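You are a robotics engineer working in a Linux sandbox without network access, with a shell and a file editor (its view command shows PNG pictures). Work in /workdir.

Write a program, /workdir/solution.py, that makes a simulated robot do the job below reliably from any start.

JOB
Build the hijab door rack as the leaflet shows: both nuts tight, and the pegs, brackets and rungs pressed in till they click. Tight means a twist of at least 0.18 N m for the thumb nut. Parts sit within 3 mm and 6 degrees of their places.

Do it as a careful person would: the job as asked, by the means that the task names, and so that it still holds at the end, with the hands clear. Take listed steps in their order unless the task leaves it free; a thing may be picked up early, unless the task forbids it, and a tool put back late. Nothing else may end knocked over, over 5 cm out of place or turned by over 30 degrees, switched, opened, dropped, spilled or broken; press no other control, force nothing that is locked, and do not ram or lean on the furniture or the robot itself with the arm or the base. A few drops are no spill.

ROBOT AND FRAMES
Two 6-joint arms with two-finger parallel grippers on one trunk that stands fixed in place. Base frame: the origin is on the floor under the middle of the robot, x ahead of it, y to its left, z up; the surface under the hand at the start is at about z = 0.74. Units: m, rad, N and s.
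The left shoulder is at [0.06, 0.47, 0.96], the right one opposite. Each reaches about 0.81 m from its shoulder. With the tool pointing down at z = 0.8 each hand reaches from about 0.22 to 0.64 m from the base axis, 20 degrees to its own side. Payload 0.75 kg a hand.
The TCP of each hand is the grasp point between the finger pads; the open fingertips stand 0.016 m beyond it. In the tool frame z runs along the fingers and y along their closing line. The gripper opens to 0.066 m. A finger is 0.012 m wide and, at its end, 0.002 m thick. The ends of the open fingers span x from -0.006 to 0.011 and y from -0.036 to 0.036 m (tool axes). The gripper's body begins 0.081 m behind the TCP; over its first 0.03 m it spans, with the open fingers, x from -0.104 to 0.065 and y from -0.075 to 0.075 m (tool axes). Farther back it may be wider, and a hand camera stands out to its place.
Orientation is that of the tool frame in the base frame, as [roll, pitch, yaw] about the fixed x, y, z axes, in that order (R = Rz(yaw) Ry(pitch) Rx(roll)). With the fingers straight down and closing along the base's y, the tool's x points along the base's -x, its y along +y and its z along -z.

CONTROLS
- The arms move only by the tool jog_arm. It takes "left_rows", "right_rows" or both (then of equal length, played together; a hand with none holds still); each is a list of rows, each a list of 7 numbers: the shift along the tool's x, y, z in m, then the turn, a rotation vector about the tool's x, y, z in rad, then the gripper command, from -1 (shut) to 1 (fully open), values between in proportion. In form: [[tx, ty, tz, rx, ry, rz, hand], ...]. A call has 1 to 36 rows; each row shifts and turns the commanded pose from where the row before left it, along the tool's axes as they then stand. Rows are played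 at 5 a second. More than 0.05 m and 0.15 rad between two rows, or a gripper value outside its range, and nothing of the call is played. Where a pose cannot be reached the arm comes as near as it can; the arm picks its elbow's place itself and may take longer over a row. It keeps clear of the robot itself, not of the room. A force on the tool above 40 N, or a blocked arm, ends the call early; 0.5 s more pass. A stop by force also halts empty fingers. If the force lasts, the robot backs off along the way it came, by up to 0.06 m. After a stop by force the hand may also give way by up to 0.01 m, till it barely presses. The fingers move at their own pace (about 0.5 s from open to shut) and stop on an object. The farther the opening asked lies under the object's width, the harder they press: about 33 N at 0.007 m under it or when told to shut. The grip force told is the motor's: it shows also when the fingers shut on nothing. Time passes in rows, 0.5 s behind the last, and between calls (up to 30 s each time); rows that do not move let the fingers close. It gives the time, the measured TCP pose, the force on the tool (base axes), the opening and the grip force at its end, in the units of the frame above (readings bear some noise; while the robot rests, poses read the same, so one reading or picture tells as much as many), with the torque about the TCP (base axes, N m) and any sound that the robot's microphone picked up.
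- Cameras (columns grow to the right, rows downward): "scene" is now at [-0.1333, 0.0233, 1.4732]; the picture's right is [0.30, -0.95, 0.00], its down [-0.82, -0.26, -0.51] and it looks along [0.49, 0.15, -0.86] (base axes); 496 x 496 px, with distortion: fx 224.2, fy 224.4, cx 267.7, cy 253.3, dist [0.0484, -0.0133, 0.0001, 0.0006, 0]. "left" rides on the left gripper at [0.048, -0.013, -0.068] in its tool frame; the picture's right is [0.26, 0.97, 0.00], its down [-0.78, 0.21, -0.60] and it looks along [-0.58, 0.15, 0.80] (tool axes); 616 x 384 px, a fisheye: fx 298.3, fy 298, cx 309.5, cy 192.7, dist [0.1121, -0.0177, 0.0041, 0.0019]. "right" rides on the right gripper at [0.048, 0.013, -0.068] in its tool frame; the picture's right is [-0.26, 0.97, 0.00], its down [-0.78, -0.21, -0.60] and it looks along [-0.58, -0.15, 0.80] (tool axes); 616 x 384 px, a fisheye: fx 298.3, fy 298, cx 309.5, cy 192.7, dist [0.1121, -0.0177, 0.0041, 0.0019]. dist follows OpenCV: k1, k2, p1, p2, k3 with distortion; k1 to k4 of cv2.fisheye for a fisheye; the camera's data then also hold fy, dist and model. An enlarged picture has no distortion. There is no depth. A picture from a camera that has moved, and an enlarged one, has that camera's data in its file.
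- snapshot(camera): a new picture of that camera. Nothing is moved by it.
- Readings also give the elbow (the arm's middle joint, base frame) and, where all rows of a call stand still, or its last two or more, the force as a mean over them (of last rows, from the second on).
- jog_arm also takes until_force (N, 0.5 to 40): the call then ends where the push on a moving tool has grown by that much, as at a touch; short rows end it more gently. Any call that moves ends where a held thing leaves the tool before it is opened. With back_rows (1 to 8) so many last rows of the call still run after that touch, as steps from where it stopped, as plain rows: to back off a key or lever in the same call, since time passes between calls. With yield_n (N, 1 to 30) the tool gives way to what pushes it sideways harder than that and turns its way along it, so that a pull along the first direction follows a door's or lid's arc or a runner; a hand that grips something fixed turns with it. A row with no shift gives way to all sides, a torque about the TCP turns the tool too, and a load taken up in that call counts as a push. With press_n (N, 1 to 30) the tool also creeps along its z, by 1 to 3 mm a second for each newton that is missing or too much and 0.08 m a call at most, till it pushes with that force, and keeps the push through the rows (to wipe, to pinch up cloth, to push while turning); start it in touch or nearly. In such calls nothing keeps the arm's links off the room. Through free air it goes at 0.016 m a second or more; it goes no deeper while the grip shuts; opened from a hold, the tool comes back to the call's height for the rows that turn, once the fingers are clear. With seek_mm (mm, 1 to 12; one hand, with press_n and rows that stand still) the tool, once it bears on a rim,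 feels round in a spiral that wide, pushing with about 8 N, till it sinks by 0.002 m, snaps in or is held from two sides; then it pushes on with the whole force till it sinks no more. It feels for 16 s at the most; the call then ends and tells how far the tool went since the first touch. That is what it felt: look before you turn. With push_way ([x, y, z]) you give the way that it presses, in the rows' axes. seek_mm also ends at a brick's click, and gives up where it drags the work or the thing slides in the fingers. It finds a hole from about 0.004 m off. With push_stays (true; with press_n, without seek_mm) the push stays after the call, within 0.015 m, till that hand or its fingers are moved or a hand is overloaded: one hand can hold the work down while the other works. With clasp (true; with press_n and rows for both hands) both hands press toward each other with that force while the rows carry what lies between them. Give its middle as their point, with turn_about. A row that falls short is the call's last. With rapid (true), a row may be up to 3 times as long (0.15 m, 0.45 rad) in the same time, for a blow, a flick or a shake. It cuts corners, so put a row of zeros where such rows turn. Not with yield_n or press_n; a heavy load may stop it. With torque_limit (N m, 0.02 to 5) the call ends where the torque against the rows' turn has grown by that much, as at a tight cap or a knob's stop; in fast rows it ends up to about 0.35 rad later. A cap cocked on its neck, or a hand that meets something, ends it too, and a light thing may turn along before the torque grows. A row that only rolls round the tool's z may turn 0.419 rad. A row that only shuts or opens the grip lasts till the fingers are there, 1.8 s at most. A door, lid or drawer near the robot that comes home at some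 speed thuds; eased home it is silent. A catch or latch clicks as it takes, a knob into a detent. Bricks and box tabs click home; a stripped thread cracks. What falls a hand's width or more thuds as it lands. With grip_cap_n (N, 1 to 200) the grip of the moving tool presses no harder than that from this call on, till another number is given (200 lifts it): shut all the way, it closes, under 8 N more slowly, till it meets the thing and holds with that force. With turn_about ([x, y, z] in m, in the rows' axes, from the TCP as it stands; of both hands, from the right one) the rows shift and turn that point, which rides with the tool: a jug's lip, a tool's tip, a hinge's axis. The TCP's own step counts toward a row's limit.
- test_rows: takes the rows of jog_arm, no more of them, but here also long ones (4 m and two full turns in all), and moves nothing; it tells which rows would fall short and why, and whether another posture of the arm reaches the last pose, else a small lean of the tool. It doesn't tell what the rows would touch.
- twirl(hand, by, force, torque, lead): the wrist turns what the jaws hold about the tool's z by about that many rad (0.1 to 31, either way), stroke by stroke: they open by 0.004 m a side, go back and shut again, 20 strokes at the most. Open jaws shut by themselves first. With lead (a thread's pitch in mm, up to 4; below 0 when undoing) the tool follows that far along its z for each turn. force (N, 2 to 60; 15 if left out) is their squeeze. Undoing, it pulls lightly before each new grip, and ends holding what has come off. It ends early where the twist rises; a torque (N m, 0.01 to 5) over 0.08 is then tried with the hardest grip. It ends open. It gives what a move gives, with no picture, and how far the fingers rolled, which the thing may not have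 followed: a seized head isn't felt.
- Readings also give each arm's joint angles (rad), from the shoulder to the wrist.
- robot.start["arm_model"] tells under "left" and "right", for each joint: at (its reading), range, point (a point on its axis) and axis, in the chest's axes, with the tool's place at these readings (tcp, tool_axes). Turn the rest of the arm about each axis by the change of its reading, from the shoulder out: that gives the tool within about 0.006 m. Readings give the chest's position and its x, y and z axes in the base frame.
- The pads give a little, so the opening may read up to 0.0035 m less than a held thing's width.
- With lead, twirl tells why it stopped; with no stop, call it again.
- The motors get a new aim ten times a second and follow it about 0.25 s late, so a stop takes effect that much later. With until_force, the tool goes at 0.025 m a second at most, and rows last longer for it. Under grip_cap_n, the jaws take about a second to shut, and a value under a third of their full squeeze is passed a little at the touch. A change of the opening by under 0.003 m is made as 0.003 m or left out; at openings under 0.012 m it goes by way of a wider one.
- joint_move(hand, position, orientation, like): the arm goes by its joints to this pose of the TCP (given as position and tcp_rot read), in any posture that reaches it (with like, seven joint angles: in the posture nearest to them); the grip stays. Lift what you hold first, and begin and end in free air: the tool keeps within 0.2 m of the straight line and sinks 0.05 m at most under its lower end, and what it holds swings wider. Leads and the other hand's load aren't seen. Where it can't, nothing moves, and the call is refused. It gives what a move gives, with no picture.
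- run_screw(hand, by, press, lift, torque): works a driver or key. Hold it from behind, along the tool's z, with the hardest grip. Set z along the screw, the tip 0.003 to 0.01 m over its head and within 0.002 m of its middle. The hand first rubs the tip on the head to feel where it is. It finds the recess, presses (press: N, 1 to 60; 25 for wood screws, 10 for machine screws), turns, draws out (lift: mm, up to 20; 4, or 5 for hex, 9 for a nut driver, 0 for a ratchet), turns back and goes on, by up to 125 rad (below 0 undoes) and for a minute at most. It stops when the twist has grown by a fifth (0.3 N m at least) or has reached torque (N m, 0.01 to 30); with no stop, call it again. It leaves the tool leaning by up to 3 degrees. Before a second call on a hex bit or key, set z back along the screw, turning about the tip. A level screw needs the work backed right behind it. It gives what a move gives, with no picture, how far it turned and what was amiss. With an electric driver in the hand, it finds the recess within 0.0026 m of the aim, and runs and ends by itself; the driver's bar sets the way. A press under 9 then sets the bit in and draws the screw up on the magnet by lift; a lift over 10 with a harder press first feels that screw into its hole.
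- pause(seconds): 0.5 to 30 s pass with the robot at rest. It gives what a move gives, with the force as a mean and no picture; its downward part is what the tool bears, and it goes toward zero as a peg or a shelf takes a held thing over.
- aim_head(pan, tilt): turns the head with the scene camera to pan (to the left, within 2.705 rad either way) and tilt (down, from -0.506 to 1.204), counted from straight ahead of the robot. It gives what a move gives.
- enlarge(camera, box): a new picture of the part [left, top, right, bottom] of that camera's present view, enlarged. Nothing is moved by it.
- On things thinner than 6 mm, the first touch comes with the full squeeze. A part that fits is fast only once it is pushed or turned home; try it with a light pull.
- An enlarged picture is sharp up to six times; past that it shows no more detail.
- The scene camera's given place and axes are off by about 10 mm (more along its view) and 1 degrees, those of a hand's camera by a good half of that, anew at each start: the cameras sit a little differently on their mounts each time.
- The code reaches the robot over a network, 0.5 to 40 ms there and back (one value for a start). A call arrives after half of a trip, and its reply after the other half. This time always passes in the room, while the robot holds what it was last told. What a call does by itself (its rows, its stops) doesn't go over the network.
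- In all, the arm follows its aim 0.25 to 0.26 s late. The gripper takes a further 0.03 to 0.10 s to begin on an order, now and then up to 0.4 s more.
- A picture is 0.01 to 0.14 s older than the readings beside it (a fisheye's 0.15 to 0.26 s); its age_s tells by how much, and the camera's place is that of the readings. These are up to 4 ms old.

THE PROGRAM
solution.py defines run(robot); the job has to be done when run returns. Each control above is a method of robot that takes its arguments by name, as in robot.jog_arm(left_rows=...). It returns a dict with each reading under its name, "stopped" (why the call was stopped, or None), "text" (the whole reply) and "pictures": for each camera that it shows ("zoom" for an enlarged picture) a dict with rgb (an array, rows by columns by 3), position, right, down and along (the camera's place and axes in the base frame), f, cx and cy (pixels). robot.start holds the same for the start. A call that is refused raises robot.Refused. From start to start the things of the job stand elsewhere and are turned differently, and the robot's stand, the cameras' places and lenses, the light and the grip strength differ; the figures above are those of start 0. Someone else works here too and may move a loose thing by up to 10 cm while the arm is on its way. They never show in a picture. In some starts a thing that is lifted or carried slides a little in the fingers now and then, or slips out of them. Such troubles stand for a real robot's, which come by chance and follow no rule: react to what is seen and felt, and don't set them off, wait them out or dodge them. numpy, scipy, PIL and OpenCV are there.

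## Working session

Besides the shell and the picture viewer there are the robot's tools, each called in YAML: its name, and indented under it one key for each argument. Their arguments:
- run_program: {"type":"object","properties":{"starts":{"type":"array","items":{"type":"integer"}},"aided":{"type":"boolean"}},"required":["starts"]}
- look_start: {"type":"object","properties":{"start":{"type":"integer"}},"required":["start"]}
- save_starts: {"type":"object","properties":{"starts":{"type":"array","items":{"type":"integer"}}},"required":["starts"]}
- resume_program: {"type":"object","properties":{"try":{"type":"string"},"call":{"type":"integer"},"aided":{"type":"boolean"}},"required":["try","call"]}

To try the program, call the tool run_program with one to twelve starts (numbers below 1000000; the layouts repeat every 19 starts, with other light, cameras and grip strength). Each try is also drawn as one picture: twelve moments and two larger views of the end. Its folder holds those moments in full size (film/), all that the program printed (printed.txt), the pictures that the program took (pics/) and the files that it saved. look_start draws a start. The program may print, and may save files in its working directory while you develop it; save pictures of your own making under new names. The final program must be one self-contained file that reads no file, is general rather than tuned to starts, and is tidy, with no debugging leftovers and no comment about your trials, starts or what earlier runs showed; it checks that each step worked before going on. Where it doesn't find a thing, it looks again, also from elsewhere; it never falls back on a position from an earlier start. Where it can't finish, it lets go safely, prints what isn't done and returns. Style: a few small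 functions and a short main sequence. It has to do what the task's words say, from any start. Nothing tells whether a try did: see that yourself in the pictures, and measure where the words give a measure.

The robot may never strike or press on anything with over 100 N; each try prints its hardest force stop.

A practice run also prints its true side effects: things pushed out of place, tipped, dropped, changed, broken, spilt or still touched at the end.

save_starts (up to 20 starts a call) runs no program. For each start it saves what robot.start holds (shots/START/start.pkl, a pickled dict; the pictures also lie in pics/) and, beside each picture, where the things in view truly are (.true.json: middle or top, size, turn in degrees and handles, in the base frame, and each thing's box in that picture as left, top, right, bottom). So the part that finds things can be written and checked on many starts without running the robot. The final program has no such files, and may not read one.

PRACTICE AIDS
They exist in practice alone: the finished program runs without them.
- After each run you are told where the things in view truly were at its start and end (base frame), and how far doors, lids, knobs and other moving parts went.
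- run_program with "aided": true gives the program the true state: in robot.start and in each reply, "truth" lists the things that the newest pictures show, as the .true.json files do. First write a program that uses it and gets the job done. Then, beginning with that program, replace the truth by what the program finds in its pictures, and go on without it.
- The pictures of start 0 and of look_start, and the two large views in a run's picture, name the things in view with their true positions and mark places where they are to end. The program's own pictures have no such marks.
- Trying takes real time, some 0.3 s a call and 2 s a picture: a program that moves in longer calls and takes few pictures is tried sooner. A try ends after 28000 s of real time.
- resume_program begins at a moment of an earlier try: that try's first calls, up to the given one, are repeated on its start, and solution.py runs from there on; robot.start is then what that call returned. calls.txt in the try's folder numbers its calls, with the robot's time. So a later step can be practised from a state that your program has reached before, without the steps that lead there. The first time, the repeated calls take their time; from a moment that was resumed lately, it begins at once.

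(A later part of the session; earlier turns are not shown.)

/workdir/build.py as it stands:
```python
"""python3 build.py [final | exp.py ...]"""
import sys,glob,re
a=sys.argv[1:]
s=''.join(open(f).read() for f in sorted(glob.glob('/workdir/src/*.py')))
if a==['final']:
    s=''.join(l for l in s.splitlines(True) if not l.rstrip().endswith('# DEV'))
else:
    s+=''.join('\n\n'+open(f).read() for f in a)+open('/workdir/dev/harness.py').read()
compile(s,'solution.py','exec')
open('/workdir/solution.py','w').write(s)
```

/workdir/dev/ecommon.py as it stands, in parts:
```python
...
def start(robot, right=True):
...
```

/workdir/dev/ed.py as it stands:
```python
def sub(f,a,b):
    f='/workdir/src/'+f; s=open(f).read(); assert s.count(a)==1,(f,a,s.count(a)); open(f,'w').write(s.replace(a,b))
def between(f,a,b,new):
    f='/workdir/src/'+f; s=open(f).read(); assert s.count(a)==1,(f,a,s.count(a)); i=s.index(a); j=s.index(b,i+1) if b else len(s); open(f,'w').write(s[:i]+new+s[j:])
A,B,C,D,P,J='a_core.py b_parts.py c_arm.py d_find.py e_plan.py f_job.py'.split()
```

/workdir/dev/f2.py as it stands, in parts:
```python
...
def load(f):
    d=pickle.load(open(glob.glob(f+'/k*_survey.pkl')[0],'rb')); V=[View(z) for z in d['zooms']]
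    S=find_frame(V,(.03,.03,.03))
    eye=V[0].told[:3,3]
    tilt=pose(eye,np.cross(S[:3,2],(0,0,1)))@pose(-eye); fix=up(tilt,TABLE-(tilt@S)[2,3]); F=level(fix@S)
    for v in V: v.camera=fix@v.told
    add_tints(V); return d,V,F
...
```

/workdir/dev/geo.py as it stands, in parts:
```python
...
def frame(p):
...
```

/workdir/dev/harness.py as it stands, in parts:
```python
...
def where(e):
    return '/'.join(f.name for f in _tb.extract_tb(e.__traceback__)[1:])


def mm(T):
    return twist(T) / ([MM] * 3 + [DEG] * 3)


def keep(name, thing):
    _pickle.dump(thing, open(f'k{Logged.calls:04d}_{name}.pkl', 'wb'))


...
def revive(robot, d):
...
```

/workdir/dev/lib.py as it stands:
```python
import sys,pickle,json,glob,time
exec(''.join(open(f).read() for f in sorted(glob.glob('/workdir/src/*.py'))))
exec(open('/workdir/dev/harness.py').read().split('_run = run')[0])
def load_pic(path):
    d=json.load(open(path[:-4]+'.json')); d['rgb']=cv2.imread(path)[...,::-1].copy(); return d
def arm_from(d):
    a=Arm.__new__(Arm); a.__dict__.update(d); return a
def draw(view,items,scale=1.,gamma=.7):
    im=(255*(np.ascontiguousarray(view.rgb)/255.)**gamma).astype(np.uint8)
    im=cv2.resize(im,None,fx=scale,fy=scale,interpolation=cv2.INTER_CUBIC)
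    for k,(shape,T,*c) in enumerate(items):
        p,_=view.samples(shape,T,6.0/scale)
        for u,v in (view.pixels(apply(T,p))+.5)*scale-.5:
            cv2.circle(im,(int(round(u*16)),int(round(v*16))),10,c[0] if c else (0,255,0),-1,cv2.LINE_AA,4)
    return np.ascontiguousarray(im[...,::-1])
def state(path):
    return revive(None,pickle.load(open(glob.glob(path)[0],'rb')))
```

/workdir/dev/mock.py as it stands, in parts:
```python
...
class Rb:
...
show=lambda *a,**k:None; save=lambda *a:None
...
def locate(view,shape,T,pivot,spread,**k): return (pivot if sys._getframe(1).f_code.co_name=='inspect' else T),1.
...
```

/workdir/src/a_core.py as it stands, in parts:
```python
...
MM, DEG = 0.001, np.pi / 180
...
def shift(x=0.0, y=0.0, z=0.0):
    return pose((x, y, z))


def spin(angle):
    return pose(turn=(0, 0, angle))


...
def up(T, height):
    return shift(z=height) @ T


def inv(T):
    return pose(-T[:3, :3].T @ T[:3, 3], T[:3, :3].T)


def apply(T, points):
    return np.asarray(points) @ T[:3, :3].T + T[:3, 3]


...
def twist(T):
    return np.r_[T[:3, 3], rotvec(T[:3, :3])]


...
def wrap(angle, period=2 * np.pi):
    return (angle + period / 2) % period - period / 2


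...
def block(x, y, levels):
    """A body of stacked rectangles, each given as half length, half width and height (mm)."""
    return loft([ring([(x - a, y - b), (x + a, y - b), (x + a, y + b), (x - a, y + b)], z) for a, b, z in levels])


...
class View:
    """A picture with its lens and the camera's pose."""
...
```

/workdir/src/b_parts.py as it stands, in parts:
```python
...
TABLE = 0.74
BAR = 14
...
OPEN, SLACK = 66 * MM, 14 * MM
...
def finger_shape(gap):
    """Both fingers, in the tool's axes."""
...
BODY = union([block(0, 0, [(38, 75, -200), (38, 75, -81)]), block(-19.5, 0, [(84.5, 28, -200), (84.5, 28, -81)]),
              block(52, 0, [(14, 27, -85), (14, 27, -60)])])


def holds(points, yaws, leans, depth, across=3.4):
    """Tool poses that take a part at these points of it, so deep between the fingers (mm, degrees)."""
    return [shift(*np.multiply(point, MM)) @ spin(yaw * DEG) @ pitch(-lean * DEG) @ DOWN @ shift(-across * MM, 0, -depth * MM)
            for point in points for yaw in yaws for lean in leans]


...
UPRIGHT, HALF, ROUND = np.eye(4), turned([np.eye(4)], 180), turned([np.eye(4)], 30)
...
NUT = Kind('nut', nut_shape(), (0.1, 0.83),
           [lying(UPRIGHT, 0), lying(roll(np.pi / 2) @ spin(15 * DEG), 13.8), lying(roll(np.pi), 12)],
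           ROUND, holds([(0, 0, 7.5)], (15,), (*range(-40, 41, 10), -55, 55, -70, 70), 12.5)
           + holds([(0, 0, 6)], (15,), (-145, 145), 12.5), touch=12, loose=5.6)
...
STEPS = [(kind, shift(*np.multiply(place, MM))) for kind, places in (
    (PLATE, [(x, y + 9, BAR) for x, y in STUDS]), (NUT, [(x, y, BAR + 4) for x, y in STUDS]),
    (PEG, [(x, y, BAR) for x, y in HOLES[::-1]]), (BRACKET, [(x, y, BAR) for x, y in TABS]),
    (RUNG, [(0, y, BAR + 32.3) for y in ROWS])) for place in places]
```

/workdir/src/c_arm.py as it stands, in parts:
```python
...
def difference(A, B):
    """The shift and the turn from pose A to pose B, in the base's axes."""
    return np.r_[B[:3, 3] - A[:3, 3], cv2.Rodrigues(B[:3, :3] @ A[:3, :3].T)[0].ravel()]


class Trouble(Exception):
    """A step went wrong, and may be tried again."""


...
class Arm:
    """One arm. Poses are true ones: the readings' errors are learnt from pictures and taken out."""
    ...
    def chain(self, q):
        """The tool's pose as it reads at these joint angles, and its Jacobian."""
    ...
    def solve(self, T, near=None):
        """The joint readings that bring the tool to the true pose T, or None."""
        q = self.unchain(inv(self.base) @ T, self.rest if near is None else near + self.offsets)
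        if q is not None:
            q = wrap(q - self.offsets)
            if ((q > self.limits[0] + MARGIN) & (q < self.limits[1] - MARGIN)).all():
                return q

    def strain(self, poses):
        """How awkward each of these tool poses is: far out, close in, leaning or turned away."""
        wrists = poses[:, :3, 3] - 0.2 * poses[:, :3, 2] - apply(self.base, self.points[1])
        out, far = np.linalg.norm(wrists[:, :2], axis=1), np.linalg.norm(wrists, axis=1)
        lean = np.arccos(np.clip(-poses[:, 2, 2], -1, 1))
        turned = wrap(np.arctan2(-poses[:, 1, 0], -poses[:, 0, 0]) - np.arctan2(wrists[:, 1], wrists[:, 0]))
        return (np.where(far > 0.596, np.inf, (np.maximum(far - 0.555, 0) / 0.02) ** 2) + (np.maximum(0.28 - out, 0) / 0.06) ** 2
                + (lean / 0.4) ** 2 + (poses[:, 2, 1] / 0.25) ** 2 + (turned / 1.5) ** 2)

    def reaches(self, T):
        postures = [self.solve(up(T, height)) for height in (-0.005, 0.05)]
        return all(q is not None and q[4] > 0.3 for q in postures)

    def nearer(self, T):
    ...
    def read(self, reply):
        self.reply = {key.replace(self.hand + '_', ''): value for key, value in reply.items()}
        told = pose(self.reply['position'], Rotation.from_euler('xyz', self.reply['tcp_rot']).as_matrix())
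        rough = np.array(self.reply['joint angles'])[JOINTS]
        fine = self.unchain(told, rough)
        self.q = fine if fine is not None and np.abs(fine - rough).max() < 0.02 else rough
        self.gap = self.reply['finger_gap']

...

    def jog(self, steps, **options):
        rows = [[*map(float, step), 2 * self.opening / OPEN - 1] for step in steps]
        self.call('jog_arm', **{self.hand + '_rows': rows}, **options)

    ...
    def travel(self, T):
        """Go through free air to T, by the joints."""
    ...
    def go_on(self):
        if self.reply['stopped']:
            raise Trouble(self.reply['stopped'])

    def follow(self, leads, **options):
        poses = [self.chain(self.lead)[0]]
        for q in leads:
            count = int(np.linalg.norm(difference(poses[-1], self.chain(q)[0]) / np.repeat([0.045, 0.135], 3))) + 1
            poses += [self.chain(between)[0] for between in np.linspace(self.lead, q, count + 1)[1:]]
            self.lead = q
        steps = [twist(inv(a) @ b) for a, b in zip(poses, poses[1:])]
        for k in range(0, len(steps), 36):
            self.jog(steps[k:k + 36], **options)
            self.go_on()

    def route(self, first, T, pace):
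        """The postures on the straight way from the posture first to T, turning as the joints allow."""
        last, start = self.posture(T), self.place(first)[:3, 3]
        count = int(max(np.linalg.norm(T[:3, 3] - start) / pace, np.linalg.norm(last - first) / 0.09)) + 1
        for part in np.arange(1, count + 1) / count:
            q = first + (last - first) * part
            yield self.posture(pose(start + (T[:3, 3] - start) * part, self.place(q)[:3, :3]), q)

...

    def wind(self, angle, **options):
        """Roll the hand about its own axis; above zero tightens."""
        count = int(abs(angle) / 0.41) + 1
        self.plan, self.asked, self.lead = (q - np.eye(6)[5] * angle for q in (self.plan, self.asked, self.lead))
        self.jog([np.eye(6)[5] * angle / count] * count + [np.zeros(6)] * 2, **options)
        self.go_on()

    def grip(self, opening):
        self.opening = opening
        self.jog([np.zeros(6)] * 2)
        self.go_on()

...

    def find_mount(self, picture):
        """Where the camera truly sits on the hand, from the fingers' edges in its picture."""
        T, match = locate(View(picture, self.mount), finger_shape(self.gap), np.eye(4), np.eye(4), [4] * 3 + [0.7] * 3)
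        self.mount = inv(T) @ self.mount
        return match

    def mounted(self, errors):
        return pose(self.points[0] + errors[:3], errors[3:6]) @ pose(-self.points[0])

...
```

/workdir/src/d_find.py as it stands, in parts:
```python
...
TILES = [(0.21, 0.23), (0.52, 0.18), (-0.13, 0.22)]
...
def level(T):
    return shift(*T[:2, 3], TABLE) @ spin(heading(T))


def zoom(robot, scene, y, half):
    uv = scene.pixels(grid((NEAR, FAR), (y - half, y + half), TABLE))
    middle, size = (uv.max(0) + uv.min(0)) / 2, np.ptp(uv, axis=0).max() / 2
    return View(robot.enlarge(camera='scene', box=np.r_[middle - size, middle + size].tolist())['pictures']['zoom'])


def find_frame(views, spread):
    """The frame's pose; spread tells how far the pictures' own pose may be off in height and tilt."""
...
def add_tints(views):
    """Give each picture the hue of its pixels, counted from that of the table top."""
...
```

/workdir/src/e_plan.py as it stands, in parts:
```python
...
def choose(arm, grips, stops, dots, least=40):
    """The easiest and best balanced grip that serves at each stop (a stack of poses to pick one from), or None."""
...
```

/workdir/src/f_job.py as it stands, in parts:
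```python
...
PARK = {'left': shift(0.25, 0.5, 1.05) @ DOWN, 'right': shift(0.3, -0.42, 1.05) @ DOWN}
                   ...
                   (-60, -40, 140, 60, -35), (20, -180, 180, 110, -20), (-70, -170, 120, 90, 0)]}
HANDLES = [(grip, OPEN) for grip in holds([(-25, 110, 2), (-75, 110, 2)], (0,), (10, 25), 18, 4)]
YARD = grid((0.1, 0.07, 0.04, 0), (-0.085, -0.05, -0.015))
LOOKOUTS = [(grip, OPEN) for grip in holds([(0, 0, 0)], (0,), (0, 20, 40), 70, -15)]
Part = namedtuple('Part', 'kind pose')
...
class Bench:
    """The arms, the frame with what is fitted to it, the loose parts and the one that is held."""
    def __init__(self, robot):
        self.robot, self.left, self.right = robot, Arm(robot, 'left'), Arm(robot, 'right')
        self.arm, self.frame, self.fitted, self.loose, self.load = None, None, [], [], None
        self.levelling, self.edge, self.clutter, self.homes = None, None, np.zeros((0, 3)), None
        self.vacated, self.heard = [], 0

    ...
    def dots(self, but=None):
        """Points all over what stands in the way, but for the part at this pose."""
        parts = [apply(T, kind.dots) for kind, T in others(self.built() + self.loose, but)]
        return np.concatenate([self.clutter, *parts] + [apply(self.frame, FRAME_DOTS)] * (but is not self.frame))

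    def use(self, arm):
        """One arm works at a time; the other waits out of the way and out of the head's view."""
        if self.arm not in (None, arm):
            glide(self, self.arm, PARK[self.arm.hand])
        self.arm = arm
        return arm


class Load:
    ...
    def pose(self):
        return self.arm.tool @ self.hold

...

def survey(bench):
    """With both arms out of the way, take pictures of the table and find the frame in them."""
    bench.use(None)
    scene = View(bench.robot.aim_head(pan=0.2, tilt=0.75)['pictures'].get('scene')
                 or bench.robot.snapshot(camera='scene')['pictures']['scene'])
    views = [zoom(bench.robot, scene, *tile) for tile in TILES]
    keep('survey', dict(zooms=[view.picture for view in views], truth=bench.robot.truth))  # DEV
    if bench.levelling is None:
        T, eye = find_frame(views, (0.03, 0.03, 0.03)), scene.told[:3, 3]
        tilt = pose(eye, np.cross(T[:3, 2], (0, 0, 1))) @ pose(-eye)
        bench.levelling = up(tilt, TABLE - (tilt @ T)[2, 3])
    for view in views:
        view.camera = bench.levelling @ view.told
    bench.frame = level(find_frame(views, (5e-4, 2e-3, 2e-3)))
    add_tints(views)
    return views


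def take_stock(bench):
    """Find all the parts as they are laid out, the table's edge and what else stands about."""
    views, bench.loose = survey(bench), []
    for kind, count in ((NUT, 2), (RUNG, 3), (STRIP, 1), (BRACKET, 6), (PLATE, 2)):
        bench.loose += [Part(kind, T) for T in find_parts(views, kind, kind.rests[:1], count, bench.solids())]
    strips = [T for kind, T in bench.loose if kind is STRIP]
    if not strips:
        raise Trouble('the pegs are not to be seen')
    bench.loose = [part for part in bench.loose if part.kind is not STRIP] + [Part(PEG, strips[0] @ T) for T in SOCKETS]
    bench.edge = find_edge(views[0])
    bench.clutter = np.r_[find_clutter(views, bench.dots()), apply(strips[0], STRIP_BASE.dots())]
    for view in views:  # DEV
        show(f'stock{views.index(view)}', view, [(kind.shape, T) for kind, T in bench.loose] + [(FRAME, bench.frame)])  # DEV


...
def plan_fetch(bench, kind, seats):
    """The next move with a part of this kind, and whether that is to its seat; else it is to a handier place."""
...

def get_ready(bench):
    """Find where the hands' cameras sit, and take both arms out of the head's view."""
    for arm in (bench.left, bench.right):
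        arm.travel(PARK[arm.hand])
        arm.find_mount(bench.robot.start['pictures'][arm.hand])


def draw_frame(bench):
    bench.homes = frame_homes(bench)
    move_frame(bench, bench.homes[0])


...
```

```bash
cd /workdir && cat > /tmp/e.py <<'EOF'
exec(open('/workdir/dev/ed.py').read())
between(C,"    def find_mount(self, picture):","    def mounted",'''    def find_mount(self):
        """Learn where the camera truly sits on the hand, from the fingers' edges in its picture."""
        view = View(self.robot.snapshot(camera=self.hand)['pictures'][self.hand], self.mount)
        T, match = locate(view, finger_shape(self.gap), np.eye(4), np.eye(4), (7, 6, 8, 0.6, 0.6, 0.6), 40000, 30)
        if match < 0.62:
            raise Trouble(f'the {self.hand} fingers are not to be made out')
        self.mount = inv(T) @ self.mount

''')
between(J,"def get_ready(bench):","def draw_frame",'''def get_ready(bench):
    """Find where the hands' cameras sit, and take both arms out of the head's view."""
    for arm in (bench.left, bench.right):
        arm.find_mount()
        arm.travel(PARK[arm.hand])


''')
sub(C,'''        return all(q is not None and q[4] > 0.3 for q in postures)
''','''        return all(q is not None and q[4] > 0.3 and is_off_trunk(self.chain(q)[0]) for q in postures)
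''')
sub(C,'''class Trouble(Exception):''','''def is_off_trunk(T):
    """Whether the hand at T keeps clear of the robot's own front."""
    x, _, z = apply(T, HAND).T
    return (x + np.maximum(z - 0.85, 0)).min() > 0.176


class Trouble(Exception):''')
sub(B,'''              block(52, 0, [(14, 27, -85), (14, 27, -60)])])
''','''              block(52, 0, [(14, 27, -85), (14, 27, -60)])])
HAND = np.concatenate([solid.corners for solid in BODY.solids + finger_shape(OPEN).solids])
''')
between(C,"    def follow(self, leads, **options):","    def route",'''    def follow(self, leads):
        """Play the way through these postures; if the arm falls short, reckon on from where it is."""
        poses, short = [self.chain(self.lead)[0]], False
        for q in leads:
            count = int(np.linalg.norm(difference(poses[-1], self.chain(q)[0]) / np.repeat([0.045, 0.135], 3))) + 1
            poses += [self.chain(between)[0] for between in np.linspace(self.lead, q, count + 1)[1:]]
            self.lead = q
        steps = [twist(inv(a) @ b) for a, b in zip(poses, poses[1:])]
        for k in range(0, len(steps), 36):
            self.jog(steps[k:k + 36])
            self.go_on()
            short = short or 'out of reach' in self.reply['text']
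        if short:
            self.travel(self.tool)

''')
sub(C,"def wind(self, angle, **options):","def wind(self, angle):")
sub(C,"[np.zeros(6)] * 2, **options)","[np.zeros(6)] * 2)")
sub(C,"def jog(self, steps, **options):","def jog(self, steps):")
sub(C,"**{self.hand + '_rows': rows}, **options)","**{self.hand + '_rows': rows})")
between(J,"def survey(bench):","def take_stock",'''def photograph(bench, pan, tilt):
    """The head's pictures of the table, set level by the frame in them, whose pose is noted."""
    scene = View(bench.robot.aim_head(pan=pan, tilt=tilt)['pictures'].get('scene')
                 or bench.robot.snapshot(camera='scene')['pictures']['scene'])
    views = [zoom(bench.robot, scene, *tile) for tile in TILES]
    keep('survey', dict(zooms=[view.picture for view in views], truth=bench.robot.truth))  # DEV
    if (pan, tilt) not in bench.levellings:
        T, eye = find_frame(views, (0.03, 0.03, 0.03)), scene.told[:3, 3]
        righting = pose(eye, np.cross(T[:3, 2], (0, 0, 1))) @ pose(-eye)
        bench.levellings[pan, tilt] = up(righting, TABLE - (righting @ T)[2, 3])
    for view in views:
        view.camera = bench.levellings[pan, tilt] @ view.told
    bench.frame = level(find_frame(views, (5e-4, 2e-3, 2e-3)))
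    add_tints(views)
    return views


def survey(bench):
    """With both arms out of the way, photograph the table; from other angles if the frame does not show."""
    bench.use(None)
    for aim in HEAD_AIMS[:-1]:
        with suppress(Trouble):
            return photograph(bench, *aim)
    return photograph(bench, *HEAD_AIMS[-1])


''')
sub(J,"self.levelling, self.edge, self.clutter, self.homes = None, None,","self.levellings, self.edge, self.clutter, self.homes = {}, None,")
sub(J,"HANDLES = [","HEAD_AIMS = [(0.2, 0.75), (0.3, 0.85), (0.22, 0.95)]\nHANDLES = [")
EOF
python3 /tmp/e.py; grep -n "levelling\|find_mount" dev/*.py | cut -c1-200; grep -h "enlarge" runs/039_start0/calls.txt | head -3 | cut -c1-200; cat dev/mock.py
```

```text
dev/e1.py:19:        note('mount', a.find_mount(robot.start['pictures'][a.hand]), mm(a.mount))
dev/ecommon.py:53:        note('mount', a.find_mount(robot.start['pictures'][a.hand]), mm(a.mount))
5 5.3 s enlarge
6 5.3 s enlarge
7 5.4 s enlarge
exec(open('/workdir/dev/lib.py').read())
class Rb:
    class Refused(Exception): pass
class V:
    blinds=[]; camera=np.eye(4)
show=lambda *a,**k:None; save=lambda *a:None
def call(self,control,**o):
    self.reply.update(stopped=None,text='',time_s=0.,ft_torque=[0,0,.5 if getattr(self,'slow',0) else .07],contact_force=[0,0,0])
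    if hasattr(self,'plan'): self.q=self.plan
    if self.opening>0: self.gap=self.was=self.opening
    elif self.gap==self.was: self.gap=.05 if self.was==OPEN else .026 if self.was==.042 else self.was-SLACK
    self.slow=1
Arm.call=call
def bear(self,forces,point):
    if B.load and forces[0][2]<-3: self.line(up(self.goal,-.002))
Arm.bear=bear
def press(self,t): self.snaps+=1
Arm.press=press
def look(self): v=V(); v.blinds=[]; return v
Arm.look=look
def locate(view,shape,T,pivot,spread,**k): return (pivot if sys._getframe(1).f_code.co_name=='inspect' else T),1.
def survey(b): b.use(None)
def find_missing(*a): pass
def sight_rungs(b): b.use(None)
def persist(b,step,*d): return step(b,*d)
for s in map(int,sys.argv[1:]):
    r=Rb(); r.start=pickle.load(open(f'/workdir/shots/{s}/start.pkl','rb')); th={}; _NOTES.clear(); t0=time.time()
    for f in glob.glob(f'/workdir/shots/{s}/pics/*.true.json'):
        for t in json.load(open(f))['things']: th[(t['name'],tuple(t['centre']))]=t
    g=lambda n,dz=0:[shift(*t['centre'][:2],t['foot_top_z'][0]+dz)@spin(t['yaw']*DEG) for t in th.values() if t['name']==n]
    B=Bench(r); B.frame=g('rack frame')[0]; B.edge=.215 if s==15 else .25; B.clutter=np.array([[.39,-.27,.76]])
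    P=sorted(g('scarf peg',.011),key=lambda T:T[0,3]); P.append(pose((P[3]-P[2])[:3,3])@P[3])
    B.loose=[Part(PLATE,T) for T in g('hanging plate')]+[Part(PEG,T) for T in P]+[Part(BRACKET,T) for T in g('rung bracket')]+[Part(RUNG,T) for T in g('rung',.009)]+[Part(NUT,shift(x,y,TABLE)) for x,y in((.3,.55),(.36,.52))]
    for a in (B.left,B.right): a.was=0; a.travel(PARK[a.hand])
    try: draw_frame(B); A=B.frame[:2,3]; [install(B,n) for n in range(18)]; end='ok'
    except Trouble as e: end='TROUBLE '+str(e)+' '+str([f.name for f in _tb.extract_tb(e.__traceback__)][3:])
    w=[l.split() for l in _NOTES if 'FETCH' in l or 'STAGE' in l]
    print(s,f'{time.time()-t0:.0f}s',A,B.frame[:2,3],end,' '.join(f'{"S" if l[1]=="STAGE" else l[2][:2]}{l[3][0].upper()}{float(l[4]):.0f}/{float(l[-1]):.0f}' for l in w if l[2]!='nut' and (l[2]!='peg' or float(l[4])>3)),flush=True)
    if end!="ok" and len(sys.argv)<3:
        for kind,T in B.loose:
            if kind is STEPS[len(B.fitted)][0]:
                for arm in (B.left,B.right):
                    c=choose(arm,kind.grips,[T@kind.turns],B.dots(T),100); st=min(arm.strain(T@kind.turns@g).min() for g,_ in kind.grips)
                    print('    ',kind.name,T[:2,3],round(heading(T)/DEG),arm.hand,'bound',round(st,1),c and (round(c.strain,1),round(np.arccos(-c.grip[2,2])/DEG),round(c.opening/MM)))
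                    if not c and st<40:
                        for g,o in kind.grips:
                            for S in T@kind.turns:
                                W=S@g
                                if arm.strain(W[None])[0]<25:
                                    q=arm.unchain(W,arm.rest); near=apply(inv(W),B.dots(T))
                                    print('       ',apply(g,[0,0,.012])/MM,round(np.arccos(-g[2,2])/DEG),round(arm.strain(W[None])[0],1),q,arm.reaches(W),[(round((apply(W,s.corners)[:,2].min()-TABLE)/MM),round(s.depth(near).min()/MM)) for s in BODY.solids+finger_shape(o).solids])
```

```bash
cd /workdir && cat > dev/e42.py <<'EOF'


def run(robot):
    bench = Bench(robot)
    get_ready(bench)
    for aim in HEAD_AIMS:
        try:
            photograph(bench, *aim)
            print(aim, mm(bench.frame))
        except (Trouble, robot.Refused) as e:
            print(aim, e)
EOF
python3 build.py dev/e42.py;  (python3 dev/mock.py 0 1 2 3 4 5 6 7 8 > /tmp/m1.txt 2>&1 & python3 dev/mock.py 9 10 11 12 13 14 15 16 17 18 > /tmp/m2.txt 2>&1; wait); cat /tmp/m1.txt /tmp/m2.txt | cut -c1-48 | awk '{printf "%s:%s ", $1, $0 ~ / ok / ? "ok" : $0}'; cat dev/mock2.py | tail -25 | cut -c1-220
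```

```text
0:ok 1:ok 2:ok 3:ok 4:ok 5:ok 6:ok 7:ok 8:ok 9:ok 10:ok 11:ok 12:ok 13:ok 14:ok 15:15 4s [0.33 0.17] [0.33 0.17] TROUBLE the hand c 16:ok 17:ok 18:ok src=open('/workdir/dev/mock.py').read().split('for s in map(int')[0]; exec(src)
def examine(b,kind,spot,ways):
    T=Last[0]; b.loose.append(Part(kind,kind.centred(spin(heading(T[:,2:])+np.pi/2)@kind.rests[int(T[2,2]<0)],spot)))
_pd=put_down; Last=[0]
def put_down(b,T): Last[0]=T@spin(-15*DEG) if 0 else T; _pd(b,T)
rng=np.random.default_rng(int(sys.argv[1]))
for trial in range(int(sys.argv[2])):
    s=int(rng.choice([20,22,23,25,26,27,30,32,34,35,36,37])); name=sys.argv[3]; kind={k.name:k for k,_ in STEPS}[name]
    n={'plate':0,'nut':2+trial%2,'peg':4+trial%5,'bracket':9+trial%6,'rung':15}[name]
    fs=glob.glob(f'/workdir/runs/036_start{s}/k*_state{n}.pkl')
    if not fs: continue
    d=pickle.load(open(fs[0],'rb')); B=revive(Rb(),d); _NOTES.clear()
    for a in (B.left,B.right): a.was=0; a.opening=OPEN; a.travel(PARK[a.hand])
    B.arm=None
    if name in('peg','bracket','rung'): B.frame=B.homes[1]
    B.loose=[p for p in B.loose if p.kind is not kind]
    while True:
        rest=kind.anyhow[int(rng.choice(eval(sys.argv[4])))]
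        T=kind.centred(spin(rng.uniform(0,7))@rest,np.r_[rng.uniform(.28,.52),rng.uniform(*{'bracket':(-.15,.3),'rung':(-.1,.2)}.get(name,(.1,.55))),0])
        if cKDTree(B.dots()).query(apply(T,kind.dots))[0].min()>.004 and is_free(kind,T,B.solids()): break
    B.loose.append(Part(kind,T)); t0=time.time()
    try: fetch(B,kind,STEPS[n][1]); present(B); end='ok'
    except Trouble as e: end='TROUBLE '+str(e)+' '+where(e)
    w=[l.split() for l in _NOTES if 'FETCH' in l or 'STAGE' in l]
    print(s,n,f'{time.time()-t0:.0f}s',kind.middle(T)[:2],round(T[2,2]),'gap',round(cKDTree(B.dots(T)).query(apply(T,kind.dots))[0].min()/MM),end,' '.join(f'{l[1][0]}{l[3][0].upper()}{float(l[4]):.0f}/{float(l[-1]):.0f}'
```

run_program:
  starts: [44]

```text
start 44: the program ran to its end; ended at 18 s after 19 calls; force stops 0; side effects: none; picture: runs/041_start44/film.png
truly, at the start (base frame, m): rack frame middle [0.464, 0.217, 0.755], turned -96.0 degrees; hanging plate middle [0.489, 0.575, 0.755], turned -94.0 degrees; hanging plate middle [0.587, 0.568, 0.755], turned -94.0 degrees; rung bracket middle [0.33, -0.185, 0.761], turned -101.0 degrees; rung bracket middle [0.377, -0.187, 0.761], turned -83.0 degrees; rung bracket middle [0.422, -0.176, 0.761], turned -104.0 degrees; rung bracket middle [0.499, -0.15, 0.761], turned -73.0 degrees; rung bracket middle [0.663, -0.085, 0.761], turned -87.0 degrees; rung bracket middle [0.621, -0.193, 0.761], turned -55.0 degrees; rung middle [0.438, -0.006, 0.759], turned 3.0 degrees; rung middle [0.44, -0.054, 0.759], turned 3.0 degrees; rung middle [0.442, -0.102, 0.759], turned 3.0 degrees; scarf peg middle [0.368, 0.442, 0.773], turned 93.0 degrees; scarf peg middle [0.422, 0.445, 0.773], turned 93.0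 degrees; scarf peg middle [0.476, 0.448, 0.773], turned 93.0 degrees; scarf peg middle [0.53, 0.451, 0.773], turned 93.0 degrees
truly, at the end (base frame, m): rack frame middle [0.464, 0.217, 0.755], turned -96.0 degrees; hanging plate middle [0.489, 0.575, 0.755], turned -94.0 degrees; hanging plate middle [0.587, 0.568, 0.755], turned -94.0 degrees; rung bracket middle [0.33, -0.185, 0.761], turned -101.0 degrees; rung bracket middle [0.377, -0.187, 0.761], turned -83.0 degrees; rung bracket middle [0.422, -0.176, 0.761], turned -104.0 degrees; rung bracket middle [0.499, -0.15, 0.761], turned -73.0 degrees; rung bracket middle [0.663, -0.085, 0.761], turned -87.0 degrees; rung bracket middle [0.621, -0.193, 0.761], turned -55.0 degrees; rung middle [0.438, -0.006, 0.759], turned 3.0 degrees; rung middle [0.44, -0.054, 0.759], turned 3.0 degrees; rung middle [0.442, -0.102, 0.759], turned 3.0 degrees; scarf peg middle [0.368, 0.442, 0.773], turned 93.0 degrees; scarf peg middle [0.422, 0.445, 0.773], turned 93.0 degrees; scarf peg middle [0.476, 0.448, 0.773], turned 93.0 degrees; scarf peg middle [0.53, 0.451, 0.773], turned 93.0 degrees
(0.2, 0.75) [467.25 216.75 740.    -0.    -0.   -96.76]
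(0.3, 0.85) [465.95 216.56 740.    -0.    -0.   -96.79]
(0.22, 0.95) [465.92 216.02 740.    -0.    -0.   -96.82]
```

```bash
cd /workdir && grep '^15' /tmp/m2.txt | cut -c1-300; cat > /tmp/a.py <<'EOF'
exec(open('/workdir/dev/lib.py').read())
st=pickle.load(open('/workdir/shots/15/start.pkl','rb'))
class R: start=st
arm=Arm(R,'right')
F=shift(.325,.17,TABLE)@spin(-np.pi/2)
for y in (-76,-62):
 for yaw in (150,165,180,195,210):
  for lean in (35,40):
    T=F@holds([(150,y,BAR+2)],(yaw,),(lean,),15.8)[0]
    x,_,z=apply(T,HAND).T; print(y,yaw,lean,'%.3f'%(x+np.maximum(z-.85,0)).min(),'%.1f'%arm.strain(T[None])[0],end=' | ')
  print()
import itertools
for f in glob.glob('/workdir/runs/03[68]_start*/log.pkl'):
    L=pickle.load(open(f,'rb')); m=9
    for n,name,a,r in L:
        for h in('left','right'):
            if h+'_position' in r:
                T=pose(r[h+'_position'],Rotation.from_euler('xyz',r[h+'_tcp_rot']).as_matrix()); x,_,z=apply(T,HAND).T; m=min(m,(x+np.maximum(z-.85,0)).min())
    print(f[14:25],'%.3f'%m,end=' ')
EOF
python3 /tmp/a.py
```

```text
15 4s [0.33 0.17] [0.33 0.17] TROUBLE the hand cannot get at the frame ['hold_frame', 'must'] plL0/0 plL1/10
-76 150 35 0.142 2.4 | -76 150 40 0.140 3.1 | 
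-76 165 35 0.155 2.3 | -76 165 40 0.154 3.1 | 
-76 180 35 0.174 2.4 | -76 180 40 0.174 3.2 | 
-76 195 35 0.186 2.6 | -76 195 40 0.187 3.3 | 
-76 210 35 0.197 2.9 | -76 210 40 0.200 3.6 | 
-62 150 35 0.156 2.3 | -62 150 40 0.154 3.1 | 
-62 165 35 0.169 2.3 | -62 165 40 0.168 3.1 | 
-62 180 35 0.188 2.4 | -62 180 40 0.188 3.2 | 
-62 195 35 0.200 2.6 | -62 195 40 0.201 3.4 | 
-62 210 35 0.211 2.9 | -62 210 40 0.214 3.6 | 
036_start32 0.206 036_start30 0.211 038_start44 0.336 036_start35 0.213 038_start42 0.258 038_start45 0.256 036_start37 0.231 036_start36 0.206 036_start26 0.212 038_start41 0.256 038_start51 0.263 038_start55 0.237 038_start56 0.268 036_start23 0.202 038_start53 0.166 038_start54 0.277 036_start34 0.184 036_start20 0.201 036_start25 0.232 036_start22 0.217 038_start40 0.278 038_start43 0.260 036_start27 0.199 038_start39 0.254 
```

```bash
cd /workdir && cat > /tmp/e.py <<'EOF'
exec(open('/workdir/dev/ed.py').read())
between(C,"def is_off_trunk(T):","class Trouble(Exception):","")
sub(C," and is_off_trunk(self.chain(q)[0]) for q"," for q")
between(C,"    def strain(self, poses):","    def reaches",'''    def strain(self, poses):
        """How awkward each of these tool poses is: far out, close in, near the trunk, leaning or turned away."""
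        wrists = poses[:, :3, 3] - 0.2 * poses[:, :3, 2] - apply(self.base, self.points[1])
        out, far = np.linalg.norm(wrists[:, :2], axis=1), np.linalg.norm(wrists, axis=1)
        x, z = (poses[:, k, :3] @ HAND.T + poses[:, k, 3:] for k in (0, 2))
        room = (x + np.maximum(z - 0.85, 0)).min(1)
        lean = np.arccos(np.clip(-poses[:, 2, 2], -1, 1))
        away = wrap(np.arctan2(-poses[:, 1, 0], -poses[:, 0, 0]) - np.arctan2(wrists[:, 1], wrists[:, 0]))
        terms = np.array([(far - 0.555) / 0.02, (0.28 - out) / 0.06, (0.19 - room) / 0.012,
                          lean / 0.4, abs(poses[:, 2, 1]) / 0.25, abs(away) / 1.5])
        return np.where(far > 0.596, np.inf, (np.maximum(terms, 0) ** 2).sum(0))

''')
EOF
python3 /tmp/e.py; cat > dev/mockall.sh <<'EOF'
#!/bin/bash
cd /workdir; (python3 dev/mock.py 0 1 2 3 4 5 6 7 8 > /tmp/m1.txt 2>&1 & python3 dev/mock.py 9 10 11 12 13 14 15 16 17 18 > /tmp/m2.txt 2>&1; wait); cat /tmp/m1.txt /tmp/m2.txt | cut -c1-200 | awk '{printf "%s:%s ", $1, $0 ~ / ok / ? "ok" : $0}'; echo
EOF
bash dev/mockall.sh; cat > /tmp/a.py <<'EOF'
src=open('/workdir/dev/mock.py').read().split('for s in map(int')[0]; exec(src)
d=pickle.load(open(glob.glob('/workdir/runs/038_start53/k*_state2.pkl')[0],'rb'))
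for x,y in((.231,.399),(.225,.47),(.225,.55),(.24,.3)):
    B=revive(Rb(),d); B.loose=[p for p in B.loose if p.kind is not NUT]+[Part(NUT,shift(x,y,TABLE))]
    def room(T):
        T=B.left.chain(B.left.solve(T))[0]; x,_,z=apply(T,HAND).T; return round((x+np.maximum(z-.85,0)).min(),3)
    c=choose(B.left,LOOKOUTS,[shift(x,y,.7435)@ROUND],B.dots()); print(x,y,'look',round(c.strain,1),room(c.poses[0]@c.grip),end=' ')
    c,r=plan_fetch(B,NUT,B.frame@STEPS[2][1]@NUT.turns); print(r,round(c.strain,1),room(c.poses[0]@c.grip),np.arccos(-c.grip[2,2])/DEG)
EOF
python3 /tmp/a.py
```

```text
0:ok 1:ok 2:ok 3:ok 4:ok 5:ok 6:ok 7:ok 8:ok 9:ok 10:ok 11:ok 12:ok 13:ok 14:ok 15:ok 16:ok 17:ok 18:ok 
0.231 0.399 look 4.0 0.224 True 2.7 0.171 10.000000000000012
0.225 0.47 look 4.5 0.187 True 2.4 0.179 19.999999999999993
0.225 0.55 look 4.1 0.22 True 2.0 0.178 19.999999999999993
0.24 0.3 look 1.3 0.184 Traceback (most recent call last):
  File "/tmp/a.py", line 8, in <module>
    c,r=plan_fetch(B,NUT,B.frame@STEPS[2][1]@NUT.turns); print(r,round(c.strain,1),room(c.poses[0]@c.grip),np.arccos(-c.grip[2,2])/DEG)
        ~~~~~~~~~~^^^^^^^^^^^^^^^^^^^^^^^^^^^^^^^^^^^^^
  File "<string>", line 1318, in plan_fetch
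Trouble: no nut is within reach
```

```bash
cd /workdir && python3 build.py
```

```text
(no output)
```

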